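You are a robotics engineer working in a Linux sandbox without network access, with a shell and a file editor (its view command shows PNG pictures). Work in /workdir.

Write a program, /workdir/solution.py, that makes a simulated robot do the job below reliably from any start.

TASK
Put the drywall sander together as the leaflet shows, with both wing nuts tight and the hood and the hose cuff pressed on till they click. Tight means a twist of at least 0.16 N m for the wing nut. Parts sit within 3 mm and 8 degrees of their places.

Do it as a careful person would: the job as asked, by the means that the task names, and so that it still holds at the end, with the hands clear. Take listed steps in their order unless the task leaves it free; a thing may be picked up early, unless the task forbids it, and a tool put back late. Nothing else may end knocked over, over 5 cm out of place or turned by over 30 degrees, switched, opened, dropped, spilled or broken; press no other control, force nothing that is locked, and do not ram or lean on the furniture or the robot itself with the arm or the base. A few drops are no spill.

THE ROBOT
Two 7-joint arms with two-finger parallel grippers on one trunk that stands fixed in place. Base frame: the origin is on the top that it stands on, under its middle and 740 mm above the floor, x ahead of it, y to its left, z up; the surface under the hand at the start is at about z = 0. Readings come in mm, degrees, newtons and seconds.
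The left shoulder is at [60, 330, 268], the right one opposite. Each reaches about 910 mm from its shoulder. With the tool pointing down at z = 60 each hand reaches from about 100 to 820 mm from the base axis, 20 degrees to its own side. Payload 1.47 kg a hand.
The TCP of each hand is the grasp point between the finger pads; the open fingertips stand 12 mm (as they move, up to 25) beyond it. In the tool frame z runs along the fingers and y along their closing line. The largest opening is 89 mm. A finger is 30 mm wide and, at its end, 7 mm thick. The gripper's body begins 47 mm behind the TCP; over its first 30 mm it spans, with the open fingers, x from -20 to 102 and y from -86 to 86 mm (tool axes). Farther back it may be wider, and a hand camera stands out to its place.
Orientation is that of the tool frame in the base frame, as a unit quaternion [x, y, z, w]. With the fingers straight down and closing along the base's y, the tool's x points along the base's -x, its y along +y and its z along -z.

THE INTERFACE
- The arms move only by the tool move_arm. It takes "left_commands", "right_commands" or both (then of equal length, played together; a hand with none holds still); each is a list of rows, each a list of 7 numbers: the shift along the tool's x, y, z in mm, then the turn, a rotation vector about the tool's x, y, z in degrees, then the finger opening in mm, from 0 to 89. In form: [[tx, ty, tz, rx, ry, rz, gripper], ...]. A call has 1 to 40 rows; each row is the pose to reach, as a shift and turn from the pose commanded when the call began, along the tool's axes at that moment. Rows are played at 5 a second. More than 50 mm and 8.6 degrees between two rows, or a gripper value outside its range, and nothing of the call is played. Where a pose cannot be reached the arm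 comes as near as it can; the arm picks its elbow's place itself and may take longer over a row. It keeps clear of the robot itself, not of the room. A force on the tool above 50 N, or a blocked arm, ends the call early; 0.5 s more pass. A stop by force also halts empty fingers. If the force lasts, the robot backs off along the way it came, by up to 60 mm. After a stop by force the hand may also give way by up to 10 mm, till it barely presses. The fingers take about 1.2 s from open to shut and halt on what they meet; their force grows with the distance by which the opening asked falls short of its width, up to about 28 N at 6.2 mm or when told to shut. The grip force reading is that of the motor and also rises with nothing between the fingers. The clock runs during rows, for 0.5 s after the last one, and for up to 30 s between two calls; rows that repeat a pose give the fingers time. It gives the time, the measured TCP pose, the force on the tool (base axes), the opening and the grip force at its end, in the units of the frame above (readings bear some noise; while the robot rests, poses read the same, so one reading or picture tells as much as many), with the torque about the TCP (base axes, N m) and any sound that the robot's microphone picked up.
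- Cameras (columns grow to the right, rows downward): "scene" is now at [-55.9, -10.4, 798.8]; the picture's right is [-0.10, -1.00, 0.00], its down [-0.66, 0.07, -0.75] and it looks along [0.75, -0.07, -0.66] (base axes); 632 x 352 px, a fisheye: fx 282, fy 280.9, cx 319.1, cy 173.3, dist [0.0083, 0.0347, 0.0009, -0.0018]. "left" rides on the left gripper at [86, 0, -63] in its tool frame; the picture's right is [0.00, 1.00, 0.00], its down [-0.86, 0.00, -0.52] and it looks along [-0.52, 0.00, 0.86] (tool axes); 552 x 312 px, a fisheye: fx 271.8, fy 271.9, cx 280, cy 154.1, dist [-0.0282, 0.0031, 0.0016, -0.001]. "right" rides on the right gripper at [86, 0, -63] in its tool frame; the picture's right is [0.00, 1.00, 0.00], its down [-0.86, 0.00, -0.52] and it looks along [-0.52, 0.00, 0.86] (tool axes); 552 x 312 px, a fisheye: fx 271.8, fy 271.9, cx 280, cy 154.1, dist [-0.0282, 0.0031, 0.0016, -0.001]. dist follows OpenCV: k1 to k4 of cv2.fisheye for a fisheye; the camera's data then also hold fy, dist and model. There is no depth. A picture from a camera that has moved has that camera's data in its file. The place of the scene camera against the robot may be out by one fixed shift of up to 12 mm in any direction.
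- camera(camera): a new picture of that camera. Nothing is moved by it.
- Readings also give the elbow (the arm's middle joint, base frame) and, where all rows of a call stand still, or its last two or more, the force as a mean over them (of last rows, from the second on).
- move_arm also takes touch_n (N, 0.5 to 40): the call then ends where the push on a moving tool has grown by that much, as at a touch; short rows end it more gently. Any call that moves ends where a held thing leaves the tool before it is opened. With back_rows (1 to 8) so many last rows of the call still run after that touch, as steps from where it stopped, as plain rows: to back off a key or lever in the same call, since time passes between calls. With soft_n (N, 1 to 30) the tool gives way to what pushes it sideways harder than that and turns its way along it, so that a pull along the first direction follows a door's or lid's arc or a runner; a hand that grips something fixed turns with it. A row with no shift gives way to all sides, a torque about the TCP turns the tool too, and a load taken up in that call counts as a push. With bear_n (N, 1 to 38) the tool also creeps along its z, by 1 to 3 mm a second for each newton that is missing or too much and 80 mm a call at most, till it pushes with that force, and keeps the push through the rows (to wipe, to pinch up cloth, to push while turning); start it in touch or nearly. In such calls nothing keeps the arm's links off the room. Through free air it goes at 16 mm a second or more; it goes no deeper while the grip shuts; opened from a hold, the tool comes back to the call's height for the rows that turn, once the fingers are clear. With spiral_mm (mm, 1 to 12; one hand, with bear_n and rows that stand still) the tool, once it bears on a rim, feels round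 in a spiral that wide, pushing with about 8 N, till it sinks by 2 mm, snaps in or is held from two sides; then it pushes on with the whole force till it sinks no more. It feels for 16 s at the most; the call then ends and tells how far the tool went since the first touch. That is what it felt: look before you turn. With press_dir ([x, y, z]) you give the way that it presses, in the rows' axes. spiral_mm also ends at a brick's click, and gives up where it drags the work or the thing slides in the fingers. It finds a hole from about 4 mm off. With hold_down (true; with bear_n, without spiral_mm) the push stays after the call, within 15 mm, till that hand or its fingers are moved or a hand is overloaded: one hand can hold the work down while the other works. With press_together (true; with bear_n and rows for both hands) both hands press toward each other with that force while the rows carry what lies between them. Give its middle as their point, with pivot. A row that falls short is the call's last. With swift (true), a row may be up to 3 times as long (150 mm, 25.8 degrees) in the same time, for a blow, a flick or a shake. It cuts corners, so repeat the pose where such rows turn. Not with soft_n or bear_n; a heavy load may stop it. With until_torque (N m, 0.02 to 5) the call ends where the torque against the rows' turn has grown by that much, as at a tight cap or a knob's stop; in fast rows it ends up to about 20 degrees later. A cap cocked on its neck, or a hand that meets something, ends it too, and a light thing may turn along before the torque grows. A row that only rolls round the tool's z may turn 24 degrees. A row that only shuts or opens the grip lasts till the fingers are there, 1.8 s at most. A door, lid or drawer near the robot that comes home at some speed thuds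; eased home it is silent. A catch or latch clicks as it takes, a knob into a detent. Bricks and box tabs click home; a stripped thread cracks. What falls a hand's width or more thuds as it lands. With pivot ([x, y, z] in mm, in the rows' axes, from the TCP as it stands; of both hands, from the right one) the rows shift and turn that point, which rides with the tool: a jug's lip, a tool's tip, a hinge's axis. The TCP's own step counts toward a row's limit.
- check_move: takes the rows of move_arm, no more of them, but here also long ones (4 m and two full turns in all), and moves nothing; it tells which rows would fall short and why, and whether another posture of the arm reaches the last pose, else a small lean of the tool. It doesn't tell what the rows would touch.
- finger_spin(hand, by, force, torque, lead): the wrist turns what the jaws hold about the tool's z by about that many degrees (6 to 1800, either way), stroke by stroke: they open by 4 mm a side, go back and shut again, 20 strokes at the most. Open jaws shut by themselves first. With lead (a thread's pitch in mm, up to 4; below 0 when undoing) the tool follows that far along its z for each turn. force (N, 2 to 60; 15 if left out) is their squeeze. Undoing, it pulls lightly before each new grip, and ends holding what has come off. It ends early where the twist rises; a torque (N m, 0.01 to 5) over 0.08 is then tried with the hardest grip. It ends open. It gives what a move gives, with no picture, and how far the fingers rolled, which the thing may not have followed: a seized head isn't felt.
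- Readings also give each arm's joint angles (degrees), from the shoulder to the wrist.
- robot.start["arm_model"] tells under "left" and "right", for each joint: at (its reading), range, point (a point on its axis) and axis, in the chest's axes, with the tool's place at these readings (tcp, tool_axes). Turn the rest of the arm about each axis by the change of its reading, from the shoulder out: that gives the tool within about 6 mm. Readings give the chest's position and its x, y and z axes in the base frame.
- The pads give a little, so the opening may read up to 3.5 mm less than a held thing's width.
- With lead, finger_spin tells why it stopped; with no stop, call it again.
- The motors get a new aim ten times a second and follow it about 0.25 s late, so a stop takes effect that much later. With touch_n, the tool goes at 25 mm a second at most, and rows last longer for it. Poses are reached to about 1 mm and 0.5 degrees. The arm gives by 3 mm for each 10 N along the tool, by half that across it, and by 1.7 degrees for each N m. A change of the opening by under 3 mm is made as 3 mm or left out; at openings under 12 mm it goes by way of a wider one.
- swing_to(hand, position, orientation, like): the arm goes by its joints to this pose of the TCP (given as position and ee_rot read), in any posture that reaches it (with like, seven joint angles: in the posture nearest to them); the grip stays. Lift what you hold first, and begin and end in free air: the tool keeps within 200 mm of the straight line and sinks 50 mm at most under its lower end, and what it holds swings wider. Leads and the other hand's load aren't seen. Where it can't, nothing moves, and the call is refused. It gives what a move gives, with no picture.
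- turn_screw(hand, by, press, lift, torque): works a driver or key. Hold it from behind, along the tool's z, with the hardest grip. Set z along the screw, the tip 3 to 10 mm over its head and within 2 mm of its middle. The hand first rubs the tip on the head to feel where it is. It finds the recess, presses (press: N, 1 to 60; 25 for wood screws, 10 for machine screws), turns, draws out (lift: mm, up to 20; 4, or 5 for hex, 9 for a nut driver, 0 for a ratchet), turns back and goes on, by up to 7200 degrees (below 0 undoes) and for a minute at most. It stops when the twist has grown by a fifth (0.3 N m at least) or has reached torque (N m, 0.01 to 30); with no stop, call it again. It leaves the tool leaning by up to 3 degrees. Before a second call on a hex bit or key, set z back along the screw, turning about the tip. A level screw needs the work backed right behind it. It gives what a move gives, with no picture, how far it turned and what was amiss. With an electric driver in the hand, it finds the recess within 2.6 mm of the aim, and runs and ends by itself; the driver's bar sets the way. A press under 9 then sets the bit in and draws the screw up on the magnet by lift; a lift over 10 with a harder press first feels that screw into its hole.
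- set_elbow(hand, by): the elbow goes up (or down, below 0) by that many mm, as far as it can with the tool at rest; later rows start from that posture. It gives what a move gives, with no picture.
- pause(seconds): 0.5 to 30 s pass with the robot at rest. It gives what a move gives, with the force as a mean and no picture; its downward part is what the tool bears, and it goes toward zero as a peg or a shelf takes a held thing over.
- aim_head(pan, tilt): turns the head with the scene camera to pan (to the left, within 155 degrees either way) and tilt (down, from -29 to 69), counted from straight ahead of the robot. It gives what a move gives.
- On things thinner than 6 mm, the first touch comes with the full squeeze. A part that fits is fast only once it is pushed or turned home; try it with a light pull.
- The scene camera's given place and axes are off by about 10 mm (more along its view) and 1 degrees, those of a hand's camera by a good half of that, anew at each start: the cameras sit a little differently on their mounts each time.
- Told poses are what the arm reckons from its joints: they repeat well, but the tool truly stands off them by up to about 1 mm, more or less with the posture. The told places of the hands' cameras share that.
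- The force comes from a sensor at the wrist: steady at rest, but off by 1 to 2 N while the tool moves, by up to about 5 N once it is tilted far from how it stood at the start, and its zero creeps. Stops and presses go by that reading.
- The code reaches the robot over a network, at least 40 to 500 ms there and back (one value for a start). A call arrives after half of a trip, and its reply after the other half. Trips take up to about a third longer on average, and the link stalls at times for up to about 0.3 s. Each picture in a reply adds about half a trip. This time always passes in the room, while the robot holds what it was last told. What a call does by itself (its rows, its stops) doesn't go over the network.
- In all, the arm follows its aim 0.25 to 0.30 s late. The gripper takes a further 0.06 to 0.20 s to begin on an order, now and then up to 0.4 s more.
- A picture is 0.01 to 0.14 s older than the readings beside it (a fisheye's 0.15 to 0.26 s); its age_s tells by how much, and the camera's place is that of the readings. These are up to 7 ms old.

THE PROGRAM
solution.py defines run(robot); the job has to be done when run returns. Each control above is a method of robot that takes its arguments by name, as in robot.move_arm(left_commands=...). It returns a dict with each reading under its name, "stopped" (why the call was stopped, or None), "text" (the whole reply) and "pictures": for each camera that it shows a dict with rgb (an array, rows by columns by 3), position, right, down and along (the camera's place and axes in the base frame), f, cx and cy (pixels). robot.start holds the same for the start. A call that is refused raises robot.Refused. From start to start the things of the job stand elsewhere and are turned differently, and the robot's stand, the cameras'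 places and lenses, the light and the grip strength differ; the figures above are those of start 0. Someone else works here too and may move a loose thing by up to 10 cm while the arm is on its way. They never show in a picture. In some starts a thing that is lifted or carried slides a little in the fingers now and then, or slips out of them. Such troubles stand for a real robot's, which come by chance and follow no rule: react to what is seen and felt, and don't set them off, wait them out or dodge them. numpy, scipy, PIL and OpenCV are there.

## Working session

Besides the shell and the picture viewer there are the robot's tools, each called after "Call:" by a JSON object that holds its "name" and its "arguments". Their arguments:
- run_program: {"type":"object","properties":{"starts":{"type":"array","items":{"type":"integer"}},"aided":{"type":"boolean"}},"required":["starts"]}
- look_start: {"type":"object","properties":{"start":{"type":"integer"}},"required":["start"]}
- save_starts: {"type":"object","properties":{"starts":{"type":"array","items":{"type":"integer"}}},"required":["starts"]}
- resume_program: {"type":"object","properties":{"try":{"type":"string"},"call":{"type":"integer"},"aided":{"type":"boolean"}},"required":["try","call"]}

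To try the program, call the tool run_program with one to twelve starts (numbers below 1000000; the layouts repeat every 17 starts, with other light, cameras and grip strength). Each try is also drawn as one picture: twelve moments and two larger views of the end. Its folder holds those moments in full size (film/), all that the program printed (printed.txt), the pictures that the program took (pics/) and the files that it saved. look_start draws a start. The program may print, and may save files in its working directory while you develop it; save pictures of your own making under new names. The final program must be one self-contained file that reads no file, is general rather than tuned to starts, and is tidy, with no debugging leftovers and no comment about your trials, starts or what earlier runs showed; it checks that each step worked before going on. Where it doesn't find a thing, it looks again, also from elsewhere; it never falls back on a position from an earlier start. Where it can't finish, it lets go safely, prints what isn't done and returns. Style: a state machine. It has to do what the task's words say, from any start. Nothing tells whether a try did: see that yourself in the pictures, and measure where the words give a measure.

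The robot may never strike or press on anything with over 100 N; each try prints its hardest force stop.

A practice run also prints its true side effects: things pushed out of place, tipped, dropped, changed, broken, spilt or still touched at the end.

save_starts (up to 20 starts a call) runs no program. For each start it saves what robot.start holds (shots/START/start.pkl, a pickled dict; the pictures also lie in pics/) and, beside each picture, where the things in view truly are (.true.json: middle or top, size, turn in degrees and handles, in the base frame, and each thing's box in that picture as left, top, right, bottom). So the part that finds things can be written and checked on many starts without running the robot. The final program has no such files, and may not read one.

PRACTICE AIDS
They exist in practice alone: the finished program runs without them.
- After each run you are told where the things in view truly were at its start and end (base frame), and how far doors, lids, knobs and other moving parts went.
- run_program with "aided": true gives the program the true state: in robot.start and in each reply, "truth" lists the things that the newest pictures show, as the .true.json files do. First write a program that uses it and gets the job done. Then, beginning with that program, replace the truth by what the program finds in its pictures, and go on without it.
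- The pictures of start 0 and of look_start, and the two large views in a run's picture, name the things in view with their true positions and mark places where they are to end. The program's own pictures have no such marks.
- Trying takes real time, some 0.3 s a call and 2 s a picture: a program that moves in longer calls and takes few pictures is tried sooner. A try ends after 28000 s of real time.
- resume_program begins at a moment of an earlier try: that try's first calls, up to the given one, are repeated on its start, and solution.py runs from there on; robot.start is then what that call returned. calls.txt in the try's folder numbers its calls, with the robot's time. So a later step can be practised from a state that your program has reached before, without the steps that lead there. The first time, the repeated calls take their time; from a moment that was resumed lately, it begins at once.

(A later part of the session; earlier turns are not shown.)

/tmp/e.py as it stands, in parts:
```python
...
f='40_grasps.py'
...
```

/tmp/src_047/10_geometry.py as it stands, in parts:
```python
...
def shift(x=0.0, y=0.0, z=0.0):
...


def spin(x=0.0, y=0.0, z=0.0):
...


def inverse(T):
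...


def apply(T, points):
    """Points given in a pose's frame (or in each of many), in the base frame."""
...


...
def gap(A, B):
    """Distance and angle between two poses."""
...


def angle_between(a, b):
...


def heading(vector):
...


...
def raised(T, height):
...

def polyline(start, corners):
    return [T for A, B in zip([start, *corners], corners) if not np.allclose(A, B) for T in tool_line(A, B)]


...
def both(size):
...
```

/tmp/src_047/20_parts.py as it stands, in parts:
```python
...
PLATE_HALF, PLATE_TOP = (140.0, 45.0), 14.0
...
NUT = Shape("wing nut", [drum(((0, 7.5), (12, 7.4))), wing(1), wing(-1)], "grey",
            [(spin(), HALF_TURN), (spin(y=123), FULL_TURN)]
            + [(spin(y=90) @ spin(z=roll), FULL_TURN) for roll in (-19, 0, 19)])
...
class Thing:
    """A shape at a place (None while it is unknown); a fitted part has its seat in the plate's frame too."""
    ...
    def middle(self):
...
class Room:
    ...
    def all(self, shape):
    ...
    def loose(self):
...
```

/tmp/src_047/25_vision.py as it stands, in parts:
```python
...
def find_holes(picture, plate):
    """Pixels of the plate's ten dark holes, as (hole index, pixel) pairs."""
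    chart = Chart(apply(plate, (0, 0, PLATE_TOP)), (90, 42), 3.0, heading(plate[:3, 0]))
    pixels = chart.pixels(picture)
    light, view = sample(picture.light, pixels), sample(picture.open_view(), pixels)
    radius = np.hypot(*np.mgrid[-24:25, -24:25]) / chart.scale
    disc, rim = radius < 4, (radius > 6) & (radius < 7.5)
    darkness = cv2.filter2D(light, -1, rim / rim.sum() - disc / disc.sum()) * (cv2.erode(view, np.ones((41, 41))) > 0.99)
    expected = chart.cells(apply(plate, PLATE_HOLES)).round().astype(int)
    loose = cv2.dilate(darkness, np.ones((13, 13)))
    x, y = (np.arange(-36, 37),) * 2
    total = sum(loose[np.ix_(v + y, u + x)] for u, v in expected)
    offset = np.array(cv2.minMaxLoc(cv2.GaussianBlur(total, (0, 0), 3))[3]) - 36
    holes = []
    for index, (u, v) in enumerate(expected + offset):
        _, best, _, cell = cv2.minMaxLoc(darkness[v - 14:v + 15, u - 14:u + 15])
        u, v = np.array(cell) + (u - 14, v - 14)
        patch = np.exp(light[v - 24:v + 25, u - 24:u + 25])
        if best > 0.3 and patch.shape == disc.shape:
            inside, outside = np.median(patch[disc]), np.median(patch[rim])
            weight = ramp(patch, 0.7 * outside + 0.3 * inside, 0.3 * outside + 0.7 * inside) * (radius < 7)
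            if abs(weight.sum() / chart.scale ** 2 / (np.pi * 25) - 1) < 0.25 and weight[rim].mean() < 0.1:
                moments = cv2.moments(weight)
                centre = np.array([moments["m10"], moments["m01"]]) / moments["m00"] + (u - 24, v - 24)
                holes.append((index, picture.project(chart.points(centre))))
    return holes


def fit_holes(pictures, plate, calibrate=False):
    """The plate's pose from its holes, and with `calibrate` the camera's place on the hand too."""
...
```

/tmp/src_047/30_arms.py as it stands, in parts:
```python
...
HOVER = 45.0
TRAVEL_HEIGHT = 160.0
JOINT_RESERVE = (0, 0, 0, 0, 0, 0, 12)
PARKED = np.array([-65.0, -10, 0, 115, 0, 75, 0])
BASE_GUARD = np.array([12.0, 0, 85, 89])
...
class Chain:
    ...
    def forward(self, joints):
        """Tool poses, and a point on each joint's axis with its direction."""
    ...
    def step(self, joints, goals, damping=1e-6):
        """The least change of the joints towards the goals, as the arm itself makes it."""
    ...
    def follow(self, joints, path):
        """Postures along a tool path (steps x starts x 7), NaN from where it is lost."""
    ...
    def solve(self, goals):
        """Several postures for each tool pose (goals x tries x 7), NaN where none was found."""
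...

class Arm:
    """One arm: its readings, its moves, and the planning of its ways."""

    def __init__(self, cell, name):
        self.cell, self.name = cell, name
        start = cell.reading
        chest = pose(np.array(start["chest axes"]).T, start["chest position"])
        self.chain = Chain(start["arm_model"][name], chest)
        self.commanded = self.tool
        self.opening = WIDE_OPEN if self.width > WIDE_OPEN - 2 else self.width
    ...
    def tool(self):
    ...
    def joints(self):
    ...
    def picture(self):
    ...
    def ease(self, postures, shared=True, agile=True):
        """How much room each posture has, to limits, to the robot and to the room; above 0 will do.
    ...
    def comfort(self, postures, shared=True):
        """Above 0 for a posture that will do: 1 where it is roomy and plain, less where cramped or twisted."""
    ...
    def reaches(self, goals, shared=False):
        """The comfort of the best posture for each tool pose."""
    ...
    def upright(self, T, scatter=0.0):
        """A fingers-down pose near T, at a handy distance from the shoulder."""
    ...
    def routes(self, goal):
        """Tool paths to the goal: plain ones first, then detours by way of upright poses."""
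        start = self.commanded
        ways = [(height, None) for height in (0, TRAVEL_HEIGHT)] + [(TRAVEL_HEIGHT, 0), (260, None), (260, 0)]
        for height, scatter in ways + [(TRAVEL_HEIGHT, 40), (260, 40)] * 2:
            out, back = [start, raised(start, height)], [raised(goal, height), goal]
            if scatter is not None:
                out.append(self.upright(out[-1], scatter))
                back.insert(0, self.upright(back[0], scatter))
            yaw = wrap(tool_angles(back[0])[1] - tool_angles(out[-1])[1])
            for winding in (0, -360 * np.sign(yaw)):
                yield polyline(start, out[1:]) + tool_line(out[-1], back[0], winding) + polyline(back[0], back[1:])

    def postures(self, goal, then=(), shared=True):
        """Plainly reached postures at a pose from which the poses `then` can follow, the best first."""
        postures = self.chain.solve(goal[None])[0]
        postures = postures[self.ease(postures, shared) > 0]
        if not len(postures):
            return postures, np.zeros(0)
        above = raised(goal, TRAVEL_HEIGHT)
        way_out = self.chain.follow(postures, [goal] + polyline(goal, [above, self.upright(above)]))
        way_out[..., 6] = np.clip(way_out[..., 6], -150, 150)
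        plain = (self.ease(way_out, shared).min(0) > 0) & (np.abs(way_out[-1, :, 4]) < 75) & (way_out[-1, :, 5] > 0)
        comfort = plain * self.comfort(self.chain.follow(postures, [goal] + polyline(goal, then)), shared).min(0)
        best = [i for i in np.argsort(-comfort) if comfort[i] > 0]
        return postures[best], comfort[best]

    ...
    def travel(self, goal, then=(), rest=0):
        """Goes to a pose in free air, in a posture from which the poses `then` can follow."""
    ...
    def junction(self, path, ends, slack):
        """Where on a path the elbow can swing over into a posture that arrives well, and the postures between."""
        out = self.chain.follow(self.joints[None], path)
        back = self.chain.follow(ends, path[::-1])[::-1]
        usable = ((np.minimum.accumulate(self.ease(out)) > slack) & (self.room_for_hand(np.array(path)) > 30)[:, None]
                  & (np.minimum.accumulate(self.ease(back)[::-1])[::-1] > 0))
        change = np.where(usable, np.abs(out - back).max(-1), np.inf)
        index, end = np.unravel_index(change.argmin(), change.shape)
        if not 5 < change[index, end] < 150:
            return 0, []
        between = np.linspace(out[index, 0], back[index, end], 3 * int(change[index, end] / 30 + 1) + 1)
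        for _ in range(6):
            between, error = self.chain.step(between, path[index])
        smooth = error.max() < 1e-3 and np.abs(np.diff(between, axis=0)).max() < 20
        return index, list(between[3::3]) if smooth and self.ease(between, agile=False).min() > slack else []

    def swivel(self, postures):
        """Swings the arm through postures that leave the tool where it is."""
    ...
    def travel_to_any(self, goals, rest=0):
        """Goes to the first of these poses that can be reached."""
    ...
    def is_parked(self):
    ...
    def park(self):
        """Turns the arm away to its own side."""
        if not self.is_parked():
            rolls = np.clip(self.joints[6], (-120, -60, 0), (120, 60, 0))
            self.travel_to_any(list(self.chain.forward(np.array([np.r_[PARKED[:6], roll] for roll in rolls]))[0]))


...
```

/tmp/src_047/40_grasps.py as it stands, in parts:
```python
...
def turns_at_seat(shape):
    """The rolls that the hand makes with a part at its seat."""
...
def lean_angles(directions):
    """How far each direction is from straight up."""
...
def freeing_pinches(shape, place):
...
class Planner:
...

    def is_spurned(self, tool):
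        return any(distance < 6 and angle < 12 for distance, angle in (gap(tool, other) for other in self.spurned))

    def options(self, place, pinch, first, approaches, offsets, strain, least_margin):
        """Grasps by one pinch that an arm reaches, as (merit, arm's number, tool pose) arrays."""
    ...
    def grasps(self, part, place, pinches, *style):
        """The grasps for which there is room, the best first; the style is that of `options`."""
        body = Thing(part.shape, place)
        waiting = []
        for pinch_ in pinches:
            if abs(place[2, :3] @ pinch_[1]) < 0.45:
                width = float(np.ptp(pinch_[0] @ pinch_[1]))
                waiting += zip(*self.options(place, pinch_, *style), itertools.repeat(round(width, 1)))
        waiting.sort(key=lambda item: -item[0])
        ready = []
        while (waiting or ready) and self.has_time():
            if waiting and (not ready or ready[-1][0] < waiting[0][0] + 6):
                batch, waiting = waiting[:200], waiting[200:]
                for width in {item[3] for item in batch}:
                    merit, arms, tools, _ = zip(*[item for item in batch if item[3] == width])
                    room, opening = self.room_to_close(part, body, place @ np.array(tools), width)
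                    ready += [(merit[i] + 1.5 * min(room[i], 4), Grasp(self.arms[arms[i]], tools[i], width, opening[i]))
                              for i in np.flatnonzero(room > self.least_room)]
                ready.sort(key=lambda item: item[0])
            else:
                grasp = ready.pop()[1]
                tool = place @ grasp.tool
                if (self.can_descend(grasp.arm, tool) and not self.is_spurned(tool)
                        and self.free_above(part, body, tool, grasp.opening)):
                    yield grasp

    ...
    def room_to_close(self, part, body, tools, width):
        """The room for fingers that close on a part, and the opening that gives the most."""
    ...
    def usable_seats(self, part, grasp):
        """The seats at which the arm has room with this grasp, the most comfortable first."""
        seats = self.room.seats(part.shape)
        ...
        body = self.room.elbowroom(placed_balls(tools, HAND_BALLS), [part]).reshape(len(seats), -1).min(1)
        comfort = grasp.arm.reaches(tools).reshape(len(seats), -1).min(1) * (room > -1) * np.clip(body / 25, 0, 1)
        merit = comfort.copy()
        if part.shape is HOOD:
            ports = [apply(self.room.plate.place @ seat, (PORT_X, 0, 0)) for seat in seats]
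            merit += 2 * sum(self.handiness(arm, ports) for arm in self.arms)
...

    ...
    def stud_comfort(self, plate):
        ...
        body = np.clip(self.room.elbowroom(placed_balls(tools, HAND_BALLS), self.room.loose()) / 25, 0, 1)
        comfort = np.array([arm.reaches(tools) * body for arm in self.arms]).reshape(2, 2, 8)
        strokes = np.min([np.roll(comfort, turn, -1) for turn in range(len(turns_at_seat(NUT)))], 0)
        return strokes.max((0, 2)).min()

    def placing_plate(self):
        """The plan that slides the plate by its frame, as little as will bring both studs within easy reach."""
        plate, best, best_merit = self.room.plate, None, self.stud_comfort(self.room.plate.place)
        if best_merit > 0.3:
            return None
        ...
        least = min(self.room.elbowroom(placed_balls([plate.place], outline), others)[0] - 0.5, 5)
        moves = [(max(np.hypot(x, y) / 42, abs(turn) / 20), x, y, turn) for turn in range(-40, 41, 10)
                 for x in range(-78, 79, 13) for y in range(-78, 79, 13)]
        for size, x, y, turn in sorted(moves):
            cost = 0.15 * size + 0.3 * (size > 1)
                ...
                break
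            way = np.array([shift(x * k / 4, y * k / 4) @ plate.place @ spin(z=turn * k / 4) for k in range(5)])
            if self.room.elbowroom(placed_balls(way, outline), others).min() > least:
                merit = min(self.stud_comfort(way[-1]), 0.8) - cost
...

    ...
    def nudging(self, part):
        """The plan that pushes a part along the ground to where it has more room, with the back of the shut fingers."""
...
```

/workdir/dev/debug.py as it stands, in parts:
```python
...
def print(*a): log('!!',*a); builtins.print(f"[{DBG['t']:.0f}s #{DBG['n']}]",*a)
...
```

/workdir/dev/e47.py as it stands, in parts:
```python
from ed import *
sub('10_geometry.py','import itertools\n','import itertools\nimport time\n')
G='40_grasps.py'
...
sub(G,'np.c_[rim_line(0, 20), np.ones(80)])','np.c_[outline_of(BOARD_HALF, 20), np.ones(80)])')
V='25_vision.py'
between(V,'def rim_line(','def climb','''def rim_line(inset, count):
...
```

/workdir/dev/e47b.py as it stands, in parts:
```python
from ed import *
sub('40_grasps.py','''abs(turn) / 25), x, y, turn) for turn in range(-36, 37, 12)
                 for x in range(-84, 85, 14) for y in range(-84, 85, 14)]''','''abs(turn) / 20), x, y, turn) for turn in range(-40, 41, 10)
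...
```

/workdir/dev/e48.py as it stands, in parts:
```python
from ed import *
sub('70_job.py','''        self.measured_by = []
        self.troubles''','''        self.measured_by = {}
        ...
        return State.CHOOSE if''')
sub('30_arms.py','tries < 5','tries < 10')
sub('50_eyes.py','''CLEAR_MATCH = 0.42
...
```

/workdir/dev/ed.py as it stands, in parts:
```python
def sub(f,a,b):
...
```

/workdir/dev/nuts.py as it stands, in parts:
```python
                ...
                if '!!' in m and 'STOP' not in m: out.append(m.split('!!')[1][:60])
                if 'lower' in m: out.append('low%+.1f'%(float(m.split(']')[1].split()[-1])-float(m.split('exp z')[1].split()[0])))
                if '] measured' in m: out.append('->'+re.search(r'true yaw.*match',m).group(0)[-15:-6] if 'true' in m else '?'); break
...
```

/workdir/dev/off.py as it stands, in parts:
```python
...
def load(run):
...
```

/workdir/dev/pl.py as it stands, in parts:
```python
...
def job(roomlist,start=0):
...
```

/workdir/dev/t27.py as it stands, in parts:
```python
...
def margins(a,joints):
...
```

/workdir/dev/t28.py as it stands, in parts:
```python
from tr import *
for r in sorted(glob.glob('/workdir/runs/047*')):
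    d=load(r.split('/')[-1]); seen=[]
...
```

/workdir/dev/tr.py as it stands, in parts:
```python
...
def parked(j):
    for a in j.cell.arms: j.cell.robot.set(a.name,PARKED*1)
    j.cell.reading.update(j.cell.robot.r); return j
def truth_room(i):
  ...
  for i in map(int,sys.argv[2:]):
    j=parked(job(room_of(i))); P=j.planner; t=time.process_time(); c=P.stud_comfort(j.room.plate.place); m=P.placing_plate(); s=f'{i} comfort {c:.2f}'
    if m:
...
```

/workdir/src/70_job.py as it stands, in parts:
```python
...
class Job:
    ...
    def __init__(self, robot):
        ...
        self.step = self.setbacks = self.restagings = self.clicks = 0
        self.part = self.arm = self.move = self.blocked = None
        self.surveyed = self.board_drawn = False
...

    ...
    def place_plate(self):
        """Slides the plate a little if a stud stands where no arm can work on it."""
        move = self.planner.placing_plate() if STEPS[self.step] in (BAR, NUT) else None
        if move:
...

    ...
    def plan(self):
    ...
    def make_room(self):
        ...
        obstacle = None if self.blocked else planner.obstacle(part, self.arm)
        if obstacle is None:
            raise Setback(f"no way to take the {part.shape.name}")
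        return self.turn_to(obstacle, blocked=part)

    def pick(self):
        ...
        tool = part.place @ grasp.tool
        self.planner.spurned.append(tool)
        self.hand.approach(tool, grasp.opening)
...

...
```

```bash
cd /workdir; sed -i "s/if 'lower' in m:/if 'exp z' in m and 'lower' in m and m.count(']')==2:/" dev/nuts.py; sed -i "s/float(m.split(']')\[1\].split()\[-1\])/float(m.split(']')[1].replace('[',' ').split()[-1])/" dev/nuts.py; python3 dev/nuts.py 047 | cut -c1-230
```

```text
047_start13 #171  107.2 -136.1    7.6 tilt 90 |  l w 38/54 lean 0 tool [-16.8 0.4 14.1 tilt 26 room 2.5 | touch w37.6 low+0.6 ->.0 tilt 0
047_start13 #320  169.4 -204.9   13.4 tilt 92 |  l w 38/54 lean 0 tool [-16.7 5.1 27.5 tilt 26 room 2.5 | touch w37.2 low+0.8 ->.0 tilt 0
047_start15 #211  234.1 -130.3   13.4 tilt 90 |  l w 38/54 lean 0 tool [-16.7 -3.8 17.9 tilt 26 room 2.5 | touch w37.2 low-0.4 ->.0 tilt 0
047_start15 #419  152.4 -199.5    7.4 tilt 91 |  l w 21/37 lean 18 tool [-22.5 -10.1 10.5 tilt 91 room 2.5 | touch w20.7 low-0.6 ->0 tilt 90
047_start15 #441  301.2 -152.4   13.5 tilt 92 |  l w 21/37 lean 2 tool [-17.8 5.3 10.4 tilt 90 room 2.5 | touch w21.3 low+2.8 ->0 tilt 90
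047_start15 #462  347.4 -148.8   13.5 tilt 90 |  l w 38/54 lean 0 tool [-16.2 -5. 14. tilt 26 room 2.5 | touch w37.2 low+1.3 ->.0 tilt 0
047_start18 #177  145.2 -210.9    7.5 tilt 90 |  l w 21/37 lean 18 tool [-21.2 9.1 10.5 tilt 90 room 2.5 | touch w20.8 low+0.0 ->0 tilt 90
047_start18 #205  272.5 -199.3   13.4 tilt 92 |  l w 21/37 lean 2 tool [-17.7 5.5 10.4 tilt 90 room 2.5 | touch w20.8  restage: the left arm did not arrive: stopped in row 5 (lef ->0 tilt 90
047_start18 #229  204.3 -276.4   13.5 tilt 90 |  l w 38/54 lean 0 tool [-16.7 2.8 20.1 tilt 26 room 2.5 | touch w25.6  pick: the wing nut slipped out of the fingers ->0 tilt 90
047_start18 #278  384.  -174.3   13.4 tilt 91 |  r w 38/54 lean 0 tool [-16.3 -5. 13.7 tilt 26 room 2.5 | touch w37.2 thud  restage: the right arm did not arrive: stopped in row 9 (ri ->.0 tilt 0
047_start18 #512  175.8 -266.5   10.5 tilt 0 |  r w 35/51 lean 36 tool [ 4.7 0. 28.8 tilt 0 room 2.5 | touch w37.6 low+0.2 ->.0 tilt 0
047_start19 #211  215.3 -280.9   13.6 tilt 89 |  l w 21/28 lean 12 tool [-18.1 16.1 10.5 tilt 89 room 2.5 | w16.0  pick: the wing nut lies askew in the fingers low-0.2 ->0 tilt 83
047_start19 #301  177.3 -320.2    7.5 tilt 94 |  l w 38/54 lean 18 tool [-19.7 5.2 9.4 tilt 94 room 0.8 | touch w37.2  restage: the wing nut slipped out of the fingers ->0 tilt 90
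047_start19 #333 255.2 -46.6   7.5 tilt 93 |  l w 21/37 lean 3 tool [-17.7 5.5 10.4 tilt 90 room 2.5 | touch w21.2 low+3.2 ->0 tilt 90
047_start19 #357 278.  -26.2   7.5 tilt 93 |  l w 21/37 lean 3 tool [-18. -4.8 10.4 tilt 90 room 2.5 | touch w21.2 low+2.9 ->0 tilt 90
047_start19 #382 299.3 -47.3   7.4 tilt 91 |  l w 38/54 lean 0 tool [-16.4 5. 15.6 tilt 26 room 2.5 | touch w37.2 low-0.8 ->.0 tilt 0
047_start19 #519 197.8 -78.4   7.4 tilt 92 |  r w 38/54 lean 0 tool [-16.3 5. 13.4 tilt 26 room 2.5 | touch w37.2 low+1.0 ->.0 tilt 0
047_start20 #157  197.4 -121.6   13.5 tilt 90 |  l w 38/54 lean 0 tool [-16.6 -3.7 14. tilt 26 room 2.5 | touch w37.2 low+0.5 ->.0 tilt 0
047_start20 #350  120.6 -212.1    7.5 tilt 94 |  r w 21/37 lean 24 tool [-19.3 15.1 10.5 tilt 94 room 0.8 | touch w15.9  pick: the wing nut lies askew in the fingers low+0.1 ->0 tilt 90
047_start20 #377  329.7 -100.4   13.5 tilt 93 |  r w 21/37 lean 3 tool [-18.1 5. 10.4 tilt 90 room 2.5 | touch w21.3 low+2.2 ->0 tilt 90
047_start20 #401 302.  -97.8  13.4 tilt 90 |  r w 38/54 lean 0 tool [-16.4 -4.6 17.9 tilt 26 room 2.5 | touch w37.2 low+0.7 ->.0 tilt 0
047_start24 #204  194.5 -422.3   13.5 tilt 90 |  r w 21/37 lean 18 tool [-18.6 -12.7 10.5 tilt 90 room 2.5 | touch w20.4  restage: the wing nut slipped out of the fingers ->0 tilt 82
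047_start24 #399  128.8 -467.9    7.5 tilt 92 |  r w 32/48 lean 24 tool [-20. 8. 12.8 tilt 92 room 0.8 | touch w31.5 low+0.1 ->0 tilt 90
047_start24 #420  349.6 -196.8    7.8 tilt 94 |  r w 21/37 lean 7 tool [-19.6 4.6 10.4 tilt 90 room 2.5 | touch w21.2 low+1.2 ->0 tilt 90
047_start24 #441  348.  -146.1    7.6 tilt 90 |  r w 38/54 lean 0 tool [-16.2 -4.5 14.1 tilt 26 room 2.5 | touch w37.2 low+0.3 ->.0 tilt 0
047_start27 #210  166.1 -132.3    7.5 tilt 90 |  l w 38/49 lean 0 tool [-17. 0.2 28. tilt 26 room 2.5 | touch w38.0 low+0.5 ->.0 tilt 0
047_start27 #344  177.8 -204.5    8.9 tilt 82 |  r w 32/48 lean 30 tool [-19.8 -4.9 13.8 tilt 82 room 2.5 | touch w31.5 low-0.2 ->0 tilt 90
047_start27 #369 351.6  75.8   7.5 tilt 92 |  r w 21/37 lean 2 tool [-17.8 -5.1 10.4 tilt 90 room 2.5 | touch w21.2 low+2.7 ->0 tilt 90
047_start27 #390 398.2  73.5   7.5 tilt 90 |  r w 38/54 lean 0 tool [-16.3 4.7 14. tilt 26 room 2.5 | touch w37.2 low+1.2 ->.0 tilt 0
047_start30 #276  108.9 -136.4    7.7 tilt 89 |  l w 38/54 lean 0 tool [-16.6 -0.9 16.4 tilt 26 room 2.5 | touch w37.5 low+0.6 ->.0 tilt 0
047_start30 #445  172.2 -205.1   13.5 tilt 92 |  l w 21/37 lean 2 tool [-21.5 -6.4 10.4 tilt 92 room 0.8 | touch w20.4 low-0.3 ->0 tilt 90
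047_start30 #466 327.  -71.3  14.2 tilt 95 |  l w 21/37 lean 5 tool [-17.5 6.2 10.4 tilt 90 room 2.5 | touch w20.7 low+3.0 ->0 tilt 90
047_start30 #487 374.9 251.8   7.5 tilt 90 |  l w 38/54 lean 0 tool [-16.3 -4.4 14. tilt 26 room 2.5 | touch w37.2 low+0.3 ->.0 tilt 0
047_start30 #564  92.  119.2  10.5 tilt 0 |  r w 15/31 lean 6 tool [-0. 0.4 26.7 tilt 0 room 2.5 | touch w14.8 low+0.0 ->.0 tilt 0
047_start30 #697 153.6 122.4  10.5 tilt 0 |  r w 15/31 lean 0 tool [ 0. 2. 25.3 tilt 0 room 2.5 | touch w14.8 low-0.2 ->.0 tilt 0
047_start32 #222  234.9 -128.9   13.4 tilt 90 |  l w 38/54 lean 0 tool [-16.6 -4.1 17.9 tilt 26 room 2.5 | touch w37.1 low-0.1 ->.0 tilt 0
047_start32 #314  153.7 -198.6    7.7 tilt 89 |  l w 21/37 lean 12 tool [-20.2 11.5 10.5 tilt 89 room 2.5 | touch w20.3  restage: the wing nut slipped out of the fingers thud ->.0 tilt 0
047_start7 #227  195.  -425.6   13.5 tilt 90 |  r w 21/37 lean 18 tool [-22.3 0.2 10.5 tilt 90 room 2.5 | touch w20.7 low+0.9 ->0 tilt 90
047_start7 #248  349.7 -100.     7.7 tilt 89 |  r w 38/54 lean 0 tool [-16.2 -3.6 14.4 tilt 26 room 2.5 | touch w37.2 low+1.5 ->.0 tilt 0
047_start7 #434  129.5 -470.7    7.7 tilt 93 |  r w 38/54 lean 18 tool [-19.1 6.4 10.1 tilt 93 room 0.8 | touch w14.5  pick: the wing nut lies askew in the fingers low-0.4 ->.0 tilt 0
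047_start7 #457  303.8 -367.6   16.5 tilt 0 |  r w 15/31 lean 6 tool [-0. 0.4 26.7 tilt 0 room 2.5 | touch w14.8 low+0.2 ->.0 tilt 0
047_start7 #583  350.2 -152.7   10.5 tilt 0 |  r w 15/31 lean 0 tool [-0. 2. 25.3 tilt 0 room 2.5 | touch w14.8 low-0.2 ->.0 tilt 0
```

```bash
cd /workdir/dev; cat > e49.py <<'E'
from ed import *
sub('30_arms.py','PARKED = np.array([-65.0,','PARKED = np.array([-80.0,')
sub('30_arms.py','''        between = np.linspace(out[index, 0], back[index, end], 3 * int(change[index, end] / 30 + 1) + 1)
        for _ in range(6):
            between, error = self.chain.step(between, path[index])
        smooth = error.max() < 1e-3 and np.abs(np.diff(between, axis=0)).max() < 20
        return index, list(between[3::3]) if smooth and self.ease(between, agile=False).min() > slack else []
''','''        return index, self.hops(out[index, 0], back[index, end], path[index], slack)

    def hops(self, start, end, tool, slack):
        """Postures that lead from one posture at a tool pose to another, if there is room for them."""
        between = np.linspace(start, end, 3 * int(np.abs(end - start).max() / 30 + 1) + 1)
        for _ in range(6):
            between, error = self.chain.step(between, tool)
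        smooth = error.max() < 1e-3 and np.abs(np.diff(between, axis=0)).max() < 20
        return list(between[3::3]) if smooth and self.ease(between, agile=False).min() > slack else []
''')
sub('30_arms.py','''        """Turns the arm away to its own side."""
        if not self.is_parked():
            rolls = np.clip(self.joints[6], (-120, -60, 0), (120, 60, 0))
            self.travel_to_any(list(self.chain.forward(np.array([np.r_[PARKED[:6], roll] for roll in rolls]))[0]))
''','''        """Turns the arm away to its own side, and swings its shoulder out of the other arm's way."""
        if not self.is_parked():
            postures = np.array([np.r_[PARKED[:6], roll] for roll in np.clip(self.joints[6], (-120, -60, 0), (120, 60, 0))])
            tools = self.chain.forward(postures)[0]
            self.travel_to_any(list(tools))
            posture = postures[np.argmin([gap(tool, self.tool)[1] for tool in tools])]
            if np.abs(posture - self.joints).max() > 6:
                self.swivel(self.hops(self.joints, posture, self.tool, 0))
''')
sub('25_vision.py','''(0, 0, PLATE_TOP)), (90, 42), 3.0,''','''(0, 0, PLATE_TOP)), (99, 51), 3.0,''')
sub('25_vision.py','''    x, y = (np.arange(-36, 37),) * 2
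    total = sum(loose[np.ix_(v + y, u + x)] for u, v in expected)
    offset = np.array(cv2.minMaxLoc(cv2.GaussianBlur(total, (0, 0), 3))[3]) - 36
''','''    reach = 36 if picture.arm.calibrated else 63
    total = sum(loose[v - reach:v + reach + 1, u - reach:u + reach + 1] for u, v in expected)
    offset = np.array(cv2.minMaxLoc(cv2.GaussianBlur(total, (0, 0), 3))[3]) - reach
''')
E
python3 e49.py; cd ..; python3 dev/build.py; cd dev; cat > t25.py <<'E'
from tr import *
for r in sorted(glob.glob('/workdir/runs/047*')):
  d=load(r.split('/')[-1]); s=r[-8:]
  for name in('left','right'):
    idx=[i for i,p in enumerate(d['pics']) if p['arm']==name and p['state'].startswith('SURVEY')][:9]
    pl=[x for x in d['pics'][idx[-1]]['room'] if x[0]=='plate'][0][1]
    pics=[pic(d,i) for i in idx]; a=pics[0].arm; P=pl
    try:
      for k in range(2):
        n=[len(find_holes(p,P)) for p in pics] if k==0 else n; f=fit_holes(pics,P,True); P=f[0]; a.mount=f[1]; a.calibrated=True
      s+=' %.1f %.2f'%gap(a.mount,d['mounts'][name])+str(n)
    except Exception as e: s+=repr(e)
  print(s,flush=True)
E
OMP_NUM_THREADS=1 python3 t25.py & cat > t26.py <<'E'
from t27 import *
d=load('046_start16'); p=min(d['plans'],key=lambda p:abs(p['n']-479)); j=parked(job(p['room'])); P=j.planner
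print(j.cell.arms[0].parking_place,j.cell.arms[1].parking_place)
nut=min([t for t in j.room.loose() if t.shape is NUT and t.place is not None],key=lambda t:t.middle[2]); 
L,R=j.cell.arms; P.favourite=R; P.least_room=.8
pn=freeing_pinches(NUT,nut.place)[-2]
P.deadline=time.process_time()+30
offsets=list(itertools.product(range(-12,13,2),np.arange(2,13,1.5)))
now=nut.place[2,:3]; strain=lambda hands:np.array([angle_between(h,now) for h in hands])
m,a,t=P.options(nut.place,pn,-now,np.arange(-60,61,6),offsets,strain,1.9); w=float(np.ptp(pn[0]@pn[1]))
room,op=P.room_to_close(nut,Thing(NUT,nut.place),nut.place@t,w); seen=set()
def guard(T):
    pads = apply(T, [(0, y, 0) for y in both(20)]) - R.chain.shoulder * (1, 1, 0) - BASE_GUARD[:3]; pads[..., 2] = np.maximum(pads[..., 2], 0)
    return np.linalg.norm(pads, axis=-1).min()-89
for i in sorted(range(len(m)),key=lambda i:-guard(nut.place@t[i])):
    T=nut.place@t[i]; key=(a[i],*np.round(T[:3,2],2),*np.round(T[:3,1],1))
    if key in seen or room[i]<.8: continue
    seen.add(key); A=P.arms[a[i]]; G=shift(z=HOVER)@T; q=A.chain.solve(G[None])[0]; q=q[A.ease(q,False)>0]
    print(A.name[0],T[:3,3],'lean %.0f'%lean_angles(-T[:3,2]),'room %.1f guard %.1f'%(room[i],guard(T)),len(q))
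    if len(q):
        above=raised(G,TRAVEL_HEIGHT); wo=A.chain.follow(q,[G]+polyline(G,[above,A.upright(above)])); dn=A.comfort(A.chain.follow(q,[G]+polyline(G,[T])),False).min(0)
        wo[...,6]=np.clip(wo[...,6],-150,150); e=A.ease(wo,False)
        for k in range(len(q)): print('      ',q[k].round(),'out ease %.0f at %d/%d'%(e[:,k].min(),e[:,k].argmin(),len(e)),wo[-1,k].round(),'down %.2f'%dn[k], margins(A,np.nan_to_num(wo[e[:,k].argmin(),k])[None])[0].round())
E
OMP_NUM_THREADS=1 python3 t26.py; wait
```

```text
[134.4 751.1 305.3] [ 134.3 -751.3  305.3]
l [ 140.  -260.    26.9] lean 54 room 0.8 guard 5.0 6
       [  70.   27.    6.  119.  106.   33. -140.] out ease -25 at 6/11 [ 82.  29. -15.  90.   8.  62. -53.] down 0.25 [ 62. 201.  28.  70. -25.]
       [  15.   60.   72.  122.   60.  -11. -126.] out ease -25 at 6/11 [ 57.  29.  16.  90.  -9.  62. -43.] down 0.23 [ 60. 202.  28.  52. -25.]
       [ 14.  59.  64. 129.   5. -11. -75.] out ease -25 at 6/11 [ 45.  32.  32.  89. -18.  64. -37.] down 0.33 [ 59. 205.  28.  42. -25.]
       [ 67.  45.  -8. 110. -76. -48.  33.] out ease -1000 at 9/11 [nan nan nan nan nan nan nan] down 0.31 [ -1. 192.  28. -17. 441.]
       [  70.   27.    6.  119.  106.   33. -140.] out ease -25 at 6/11 [ 82.  29. -15.  90.   8.  62. -54.] down 0.25 [ 62. 201.  28.  70. -25.]
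       [ 64.  44.  -4. 110. -77. -46.  32.] out ease -1000 at 9/11 [nan nan nan nan nan nan nan] down 0.31 [ -1. 192.  28. -17. 441.]
l [ 139.7 -260.5   27.9] lean 48 room 0.8 guard 4.4 7
       [  68.   27.   10.  118.   96.   26. -130.] out ease -31 at 6/11 [ 79.  29. -12.  90.   7.  62. -53.] down 0.23 [ 64. 203.  28.  70. -31.]
       [  22.   48.   63.  124.   44.   -5. -102.] out ease -31 at 6/11 [ 55.  30.  18.  90. -10.  62. -42.] down 0.23 [ 62. 205.  28.  53. -31.]
       [ 19.  50.  60. 128.   5.  -7. -67.] out ease -31 at 6/11 [ 44.  33.  33.  89. -19.  64. -37.] down 0.30 [ 62. 207.  28.  44. -31.]
       [ 61.  42.  -0. 106. -90. -38.  44.] out ease -1000 at 9/11 [nan nan nan nan nan nan nan] down 0.26 [ -1. 192.  28. -17. 441.]
       [  72.   27.    6.  118.   97.   27. -129.] out ease -31 at 6/11 [ 82.  29. -16.  90.   9.  62. -54.] down 0.23 [ 64. 203.  28.  71. -31.]
       [ 66.  42.  -6. 106. -88. -41.  45.] out ease -1000 at 9/11 [nan nan nan nan nan nan nan] down 0.26 [ -1. 192.  28. -17. 441.]
       [  99.   29.  -25.  118.  103.   39. -127.] out ease -31 at 6/11 [103.  36. -43.  89.  26.  66. -64.] down 0.00 [ 65. 202.  21.  61. -31.]
l [ 139.5 -261.1   27.4] lean 12 room 2.2 guard 3.9 0
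l [ 139.1 -261.8   29. ] lean 36 room 1.3 guard 3.1 6
       [ 67.  27.  15. 117.  64.  17.  82.] out ease 1 at 3/9 [ 77.  29.  -9.  90.   5.  62. 129.] down 0.18 [ 58. 197.  28.  57.   1.]
       [ 35.  36.  46. 123.  15.   5. 117.] out ease 1 at 3/9 [ 50.  31.  25.  90. -14.  63. 140.] down 0.21 [ 39. 189.  28.  38.   1.]
       [ 32.  38.  48. 123.   1.   5. 128.] out ease 1 at 3/9 [ 43.  33.  34.  89. -19.  64. 143.] down 0.22 [ 29. 190.  28.  39.   1.]
       [ 76.  26.   5. 117.  69.  21.  79.] out ease 1 at 3/9 [ 83.  29. -17.  90.   9.  62. 126.] down 0.19 [ 59. 197.  28.  60.   1.]
       [  77.   43.  -15.   92. -113.  -41. -101.] out ease -1000 at 7/9 [nan nan nan nan nan nan nan] down 0.14 [ -1. 192.  28. -17. 441.]
       [ 80.  26.  -0. 116.  71.  22.  78.] out ease 1 at 3/9 [ 87.  30. -21.  90.  12.  63. 124.] down 0.19 [ 59. 197.  28.  62.   1.]
r [ 139.1 -261.8   29. ] lean 36 room 1.3 guard 3.1 7
       [ 52. -25.   1. 170.  -6.  70.  -6.] out ease 6 at 0/10 [ 43. -32. -25. 155. -16.  55. -32.] down 0.23 [  7.  35.  28.  45. 341.]
       [ 20. -30.  38. 170.  10.  71. -21.] out ease 6 at 0/10 [  9. -29.   8. 156.   5.  53. -49.] down 0.20 [  7.  34.  28.  34. 335.]
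       [ 85. -29. -36. 169. -20.  74.   8.] out ease 6 at 0/10 [ 75. -49. -54. 153. -41.  67. -10.] down 0.21 [  8.  36.  28.  36. 341.]
       [  6. -38.  55. 169.  21.  74. -30.] out ease 6 at 0/10 [ -7. -32.  24. 156.  15.  55. -57.] down 0.19 [  8.  26.  28.  30. 324.]
       [100. -37. -54. 168. -30.  79.  17.] out ease 6 at 0/10 [ 87. -64. -61. 151. -52.  80.  -0.] down 0.18 [  9.  38.  28.  31. 341.]
       [ 59. -25.  -7. 170.  -9.  71.  -3.] out ease 6 at 0/10 [ 50. -34. -32. 155. -21.  56. -28.] down 0.23 [  7.  35.  28.  45. 341.]
       [ 44. -25.  10. 170.  -2.  70.  -9.] out ease 6 at 0/10 [ 35. -30. -17. 156. -11.  54. -36.] down 0.22 [  7.  35.  28.  44. 341.]
l [ 138.1 -263.6   29.1] lean 30 room 1.9 guard 1.0 7
       [ 71.  27.  11. 116.  46.  19. 100.] out ease -10 at 3/8 [ 76.  29.  -8.  90.   5.  62. 129.] down 0.07 [ 48. 201.  28.  65. -10.]
       [ 41.  33.  40. 120.   3.  12. 131.] out ease -10 at 3/8 [ 47.  31.  28.  89. -16.  63. 142.] down 0.07 [ 28. 204.  28.  42. -10.]
       [ 37.  35.  43. 120.  -6.  12. 137.] out ease -10 at 3/8 [ 43.  33.  34.  89. -20.  64. 144.] down 0.07 [ 22. 206.  28.  42. -10.]
       [ 39.  34.  41. 120.  -1.  12. 134.] out ease -10 at 3/8 [ 45.  32.  31.  89. -18.  64. 143.] down 0.07 [ 25. 205.  28.  42. -10.]
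       [ 79.  27.   2. 116.  53.  21.  96.] out ease -10 at 3/8 [ 83.  29. -17.  90.   9.  62. 126.] down 0.07 [ 51. 201.  28.  68. -10.]
       [  83.   46.  -21.   83. -123.  -45.  -86.] out ease -1000 at 6/8 [nan nan nan nan nan nan nan] down 0.04 [ -1. 192.  28. -17. 441.]
       [ 83.  27.  -2. 115.  56.  23.  94.] out ease -10 at 3/8 [ 87.  30. -21.  90.  12.  63. 124.] down 0.07 [ 52. 200.  24.  69. -10.]
l [ 138.  -263.9   28.8] lean 24 room 2.1 guard 0.7 6
       [ 75.  27.   7. 114.  32.  23. 114.] out ease -21 at 3/8 [ 76.  29.  -8.  90.   4.  62. 129.] down 0.05 [ 37. 205.  28.  68. -21.]
       [ 44.  33.  37. 116.  -8.  19. 142.] out ease -21 at 3/8 [ 45.  32.  31.  89. -18.  64. 143.] down 0.05 [ 19. 210.  28.  48. -21.]
       [ 40.  35.  41. 116. -14.  20. 147.] out ease -21 at 3/8 [ 41.  34.  37.  89. -21.  64. 145.] down 0.05 [ 15. 211.  28.  46. -21.]
       [ 56.  29.  25. 116.  11.  19. 129.] out ease -21 at 3/8 [ 58.  29.  15.  90.  -8.  62. 137.] down 0.05 [ 28. 207.  28.  57. -21.]
       [ 82.  27.  -1. 114.  38.  24. 110.] out ease -21 at 3/8 [ 82.  29. -16.  90.   9.  62. 126.] down 0.05 [ 40. 205.  25.  70. -21.]
       [ 88.  27.  -8. 113.  43.  26. 107.] out ease -21 at 3/8 [ 88.  30. -23.  90.  13.  63. 124.] down 0.05 [ 42. 205.  15.  70. -21.]
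l [ 137.6 -264.5   28.3] lean 18 room 1.7 guard -0.0 0
_start13 0.0 0.00[0, 10, 10, 3, 0, 10, 10, 10, 10] 0.0 0.00[5, 10, 10, 6, 0, 10, 10, 10, 10]
_start15 0.0 0.00[9, 10, 10, 0, 0, 10, 10, 10, 10] 0.0 0.00[10, 10, 10, 0, 0, 10, 10, 10, 10]
_start18 0.0 0.00[8, 8, 10, 0, 0, 10, 10, 10, 10] 0.0 0.00[10, 8, 10, 1, 0, 10, 10, 10, 10]
_start19 0.0 0.00[9, 10, 10, 2, 0, 10, 10, 10, 10] 0.0 0.00[10, 10, 10, 0, 0, 10, 10, 10, 10]
_start20 0.0 0.00[3, 10, 10, 2, 0, 10, 10, 10, 10] 0.0 0.00[6, 10, 10, 3, 0, 10, 10, 10, 10]
_start24 0.0 0.00[10, 8, 10, 2, 0, 10, 10, 10, 10] 0.0 0.00[10, 7, 10, 0, 0, 10, 10, 10, 10]
_start25 0.0 0.00[10, 7, 10, 1, 0, 10, 10, 10, 10] 0.0 0.00[10, 9, 10, 0, 0, 10, 10, 10, 10]
_start27 0.0 0.00[4, 10, 10, 2, 0, 10, 10, 10, 9] 0.0 0.00[6, 10, 10, 0, 0, 10, 10, 10, 10]
_start30 0.3 0.07[0, 10, 10, 4, 0, 10, 9, 10, 10] 2.3 0.23[5, 10, 10, 6, 0, 5, 10, 10, 6]
_start32 0.0 0.00[8, 10, 10, 0, 0, 10, 10, 10, 10] 0.0 0.00[10, 10, 10, 0, 0, 10, 10, 10, 10]
7_start7 0.0 0.00[10, 8, 10, 0, 0, 10, 10, 10, 10] 0.0 0.00[10, 7, 10, 0, 0, 10, 10, 10, 10]
7_start8 0.0 0.00[10, 7, 10, 0, 0, 10, 10, 10, 10] 0.0 0.00[10, 7, 10, 0, 0, 10, 10, 10, 10]
```

```bash
cd /workdir/dev; cat > e50.py <<'E'
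from ed import *
sub('10_geometry.py','''def polyline(''','''def backed(T, height):
    """A tool pose drawn back along its own axis, about up to a height."""
    return T @ shift(z=-max(height - T[2, 3], 0) / max(-T[2, 2], 0.7))


def polyline(''')
between('30_arms.py','        ways = [(height, None)','            if scatter is not None:','''        ways = [(height, None) for height in (0, TRAVEL_HEIGHT)] + [(TRAVEL_HEIGHT, 0), (260, None), (260, 0)]
        ways += [(TRAVEL_HEIGHT, 40), (260, 40)] * 2
        for (height, scatter), lift in itertools.product(ways, lifts(start, goal)):
            out, back = [start, lift(start, height)], [lift(goal, height), goal]
''')
sub('30_arms.py','''class Arm:
''','''def lifts(*tools):
    """The ways to leave tool poses: straight up, and backwards too where one of them leans far."""
    return (raised, backed) if max(tool[2, 2] for tool in tools) > -0.9 else (raised,)


class Arm:
''')
between('30_arms.py','        above = raised(goal, TRAVEL_HEIGHT)','        comfort = plain *','''        plain = np.zeros(len(postures), bool)
        for lift in lifts(goal):
            if not plain.any():
                above = lift(goal, TRAVEL_HEIGHT)
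                out = self.chain.follow(postures, [goal] + polyline(goal, [above, self.upright(above)]))
                out[..., 6] = np.clip(out[..., 6], -150, 150)
                plain = (self.ease(out, shared).min(0) > 0) & (np.abs(out[-1, :, 4]) < 75) & (out[-1, :, 5] > 0)
''')
sub('40_grasps.py','''    def is_spurned(self, tool):
        return any(distance < 6 and angle < 12 for distance, angle in (gap(tool, other) for other in self.spurned))''','''    def is_spurned(self, arm, tool):
        return any(tried is arm and np.all(np.less(gap(tool, other), (6, 12))) for tried, other in self.spurned)''')
sub('40_grasps.py','self.is_spurned(tool)','self.is_spurned(grasp.arm, tool)')
sub('70_job.py','self.planner.spurned.append(tool)','self.planner.spurned.append((self.arm, tool))')
sub('70_job.py','''        if obstacle is None:
''','''        if obstacle is None:
            planner.spurned.clear()
''')
sub('40_grasps.py','''        comfort = grasp.arm.reaches(tools).reshape(len(seats), -1).min(1) * (room > -1) * np.clip(body / 25, 0, 1)
''','''        comfort = grasp.arm.reaches(tools).reshape(len(seats), -1).min(1) * (room > -1) * np.clip(body / 25, 0, 1)
        hovers = [raised(tool, TRAVEL_HEIGHT) for tool in tools[::len(turns_at_seat(part.shape))]]
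        comfort = np.minimum(comfort, 2 * grasp.arm.reaches(hovers))
''')
between('40_grasps.py','        comfort = np.array([arm.reaches(tools) * body for arm','        strokes =','''        hovers = [raised(tool, TRAVEL_HEIGHT) for tool in tools]
        comfort = np.array([np.minimum(arm.reaches(tools) * body, 2 * arm.reaches(hovers)) for arm in self.arms])
        comfort = comfort.reshape(2, 2, 8)
''')
sub('40_grasps.py','''        moves = [(max(np.hypot(x, y) / 42, abs(turn) / 20), x, y, turn) for turn in range(-40, 41, 10)
                 for x in range(-78, 79, 13) for y in range(-78, 79, 13)]
''','''        moves = [(max(np.hypot(x, y) / 42, abs(turn) / 20), x, y, turn) for turn in range(-40, 41, 10)
                 for x in range(-78, 79, 13) for y in range(-78, 79, 13)]
''')
sub('40_grasps.py','''            way = np.array([shift(x * k / 4, y * k / 4) @ plate.place @ spin(z=turn * k / 4) for k in range(5)])
''','''            goal = shift(x, y) @ home @ spin(z=turn)
            slide, swing = (goal - plate.place)[:3, 3], heading((inverse(plate.place) @ goal)[:3, 0])
            way = np.array([shift(*slide * k / 4) @ plate.place @ spin(z=swing * k / 4) for k in range(5)])
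''')
sub('40_grasps.py','''    def placing_plate(self):
        """The plan that slides the plate by its frame, as little as will bring both studs within easy reach."""''','''    def placing_plate(self, home):
        """The plan that slides the plate by its frame, no farther from home than brings both studs within reach."""''')
sub('70_job.py','''        move = self.planner.placing_plate() if''','''        if self.plate_home is None:
            self.plate_home = self.room.plate.place
        move = self.planner.placing_plate(self.plate_home) if''')
sub('70_job.py','self.part = self.arm = self.move = self.blocked = None','self.part = self.arm = self.move = self.blocked = self.plate_home = None')
E
python3 e50.py; cd ..; python3 dev/build.py; cd dev; sed -i 's/P.placing_plate()/P.placing_plate(j.room.plate.place)/' tr.py; export OMP_NUM_THREADS=1; cat > t30.py <<'E'
from t27 import *
d=load('046_start16')
for n in (419,434,479,537):
    p=min(d['plans'],key=lambda p:abs(p['n']-n)); j=parked(job(p['room'])); P=j.planner
    nut=min([t for t in j.room.loose() if t.shape is NUT and t.place is not None],key=lambda t:t.middle[2])
    for fav in j.cell.arms[::-1]:
      P.spurned=[]
      for k in range(4):
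        t=time.process_time(); m=P.plan(nut,fav)
        if not m: print(n,'none',bool(P.nudging(nut))); break
        g=m.grasp; T=nut.place@g.tool; print(n,g.arm.name,'w%.0f lean %.0f'%(g.width,lean_angles(-T[:3,2])),T[:3,3],'%.0fs'%(time.process_time()-t),end=' '); P.spurned.append((g.arm,T))
        try: g.arm.travel(shift(z=HOVER)@T,[T]); print('ok',g.arm.joints,end=' '); g.arm.park(); print(g.arm.joints)
        except Setback as e: print(e)
        parked(j)
        for a in j.cell.arms: a.commanded=a.tool
      break
E
sed -i 's/^    j.cell.reading.update(j.cell.robot.r); return j/    j.cell.reading.update(j.cell.robot.r)\n    for a in j.cell.arms: a.commanded=a.tool\n    return j/' tr.py
python3 t30.py & python3 tr.py s 8 13 15 7; wait
```

```text
8 comfort 0.53 bar:r bar:r [l w21/37 l3 t90 4s] [l w38/54 l0 t26 2s] nut:l [r w21/37 l24 t90 5s] [r w38/54 l0 t26 1s] nut:r [l w8/24 l42 t12 12s] grid:l [l w32/43 l49 t22 10s] hood:l ring:r [r w40/56 l36 t18 2s] cuff:r
13 comfort 0.00 move right [ 26. -26.] -10 -> 0.99 (6s) bar:r bar:r [l w38/54 l0 t90 3s] [l w38/54 l0 t26 2s] nut:l [l w38/54 l0 t26 3s] nut:l [l w8/24 l13 t0 3s] grid:l hood:l ring:r [l w40/56 l33 t18 2s] cuff:l
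419 left w32 lean 30 [ 139.1 -262.1   29.1] 4s ok [ 33.3  37.2  45.9 119.6 -15.6  12.3 144.8] [-80. -10.   0. 115.  -0.  75. 120.]
419 right w32 lean 36 [ 139.2 -261.8   29. ] 3s ok [ -1.1 -45.   64.1 168.6  27.7  77.4 -37.5] [-74.7 -10.   -4.8 114.9  -0.9  75.  -36.7]
419 left w32 lean 48 [ 139.3 -261.8   27.9] 4s ok [ 19.3  50.6  58.2 127.5  -3.2  -6.9 -59.7] [-80.  -10.   -0.  115.    0.   75.  -59.7]
419 none False
434 left w32 lean 30 [ 138.  -263.5   29.1] 10s ok [ 33.   37.8  46.5 118.9 -14.8  13.3 142.4] [-80. -10.   0. 115.  -0.  75. 120.]
434 right w32 lean 36 [ 137.8 -263.8   30.7] 9s ok [  0.8 -43.   60.5 169.1  25.5  76.9 -34.7] [-74.2 -10.   -5.3 114.9  -0.9  75.  -33.8]
434 left w32 lean 42 [ 139.2 -261.4   28.6] 7s ok [ 23.7  44.6  54.6 125.1  -2.8   0.2 -55.9] [-80.  -10.    0.  115.   -0.   75.  -55.9]
434 none False
479 right w32 lean 36 [ 139.1 -261.8   29. ] 4s ok [ -1.1 -45.   64.1 168.6  27.7  77.4 -37.4] [-74.7 -10.   -4.8 114.9  -0.9  75.  -36.6]
479 left w32 lean 36 [ 139.1 -261.8   29. ] 3s ok [ 29.4  39.5  49.2 123.   -8.9   5.  135.7] [-80. -10.   0. 115.  -0.  75. 120.]
479 left w32 lean 48 [ 139.7 -260.5   27.9] 3s ok [ 19.   50.7  58.2 127.7  -4.7  -6.8 -58.6] [-80.  -10.   -0.  115.   -0.   75.  -58.6]
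479 none False
537 right w32 lean 36 [ 138.8 -262.5   29. ] 4s ok [  1.3 -42.9  61.5 169.   25.6  76.2 -35.5] [-80.  -10.   -0.  115.    0.   75.  -35.5]
537 left w32 lean 36 [ 138.8 -262.5   29. ] 3s ok [ 29.5  39.6  48.9 123.  -11.    4.6 138.3] [-80. -10.  -0. 115.  -0.  75. 120.]
537 left w32 lean 48 [ 139.9 -260.5   27.9] 3s ok [ 19.3  50.3  58.1 127.9  -3.6  -7.5 -58.9] [-80.  -10.    0.  115.   -0.   75.  -58.9]
537 none False
15 comfort 0.00 move right [-13. -13.] 10 -> 0.87 (3s) bar:r bar:r [l w38/54 l0 t26 3s] nut:l [l w21/37 l6 t88 3s] [l w38/54 l0 t26 2s] nut:r grid:l [l w32/43 l49 t22 9s] hood:l ring:r cuff:l
7 comfort 0.00 move left [13. 26.] 10 -> 0.87 (6s) [r w26/42 l12 t0 1s] bar:r [r w26/42 l6 t0 1s] bar:l [r w21/37 l18 t89 4s] [r w38/54 l0 t26 2s] nut:r nut:FAIL(1s) [l w8/24 l18 t0 8s] grid:l hood:l ring:r [r w36/52 l12 t0 4s] cuff:r
```

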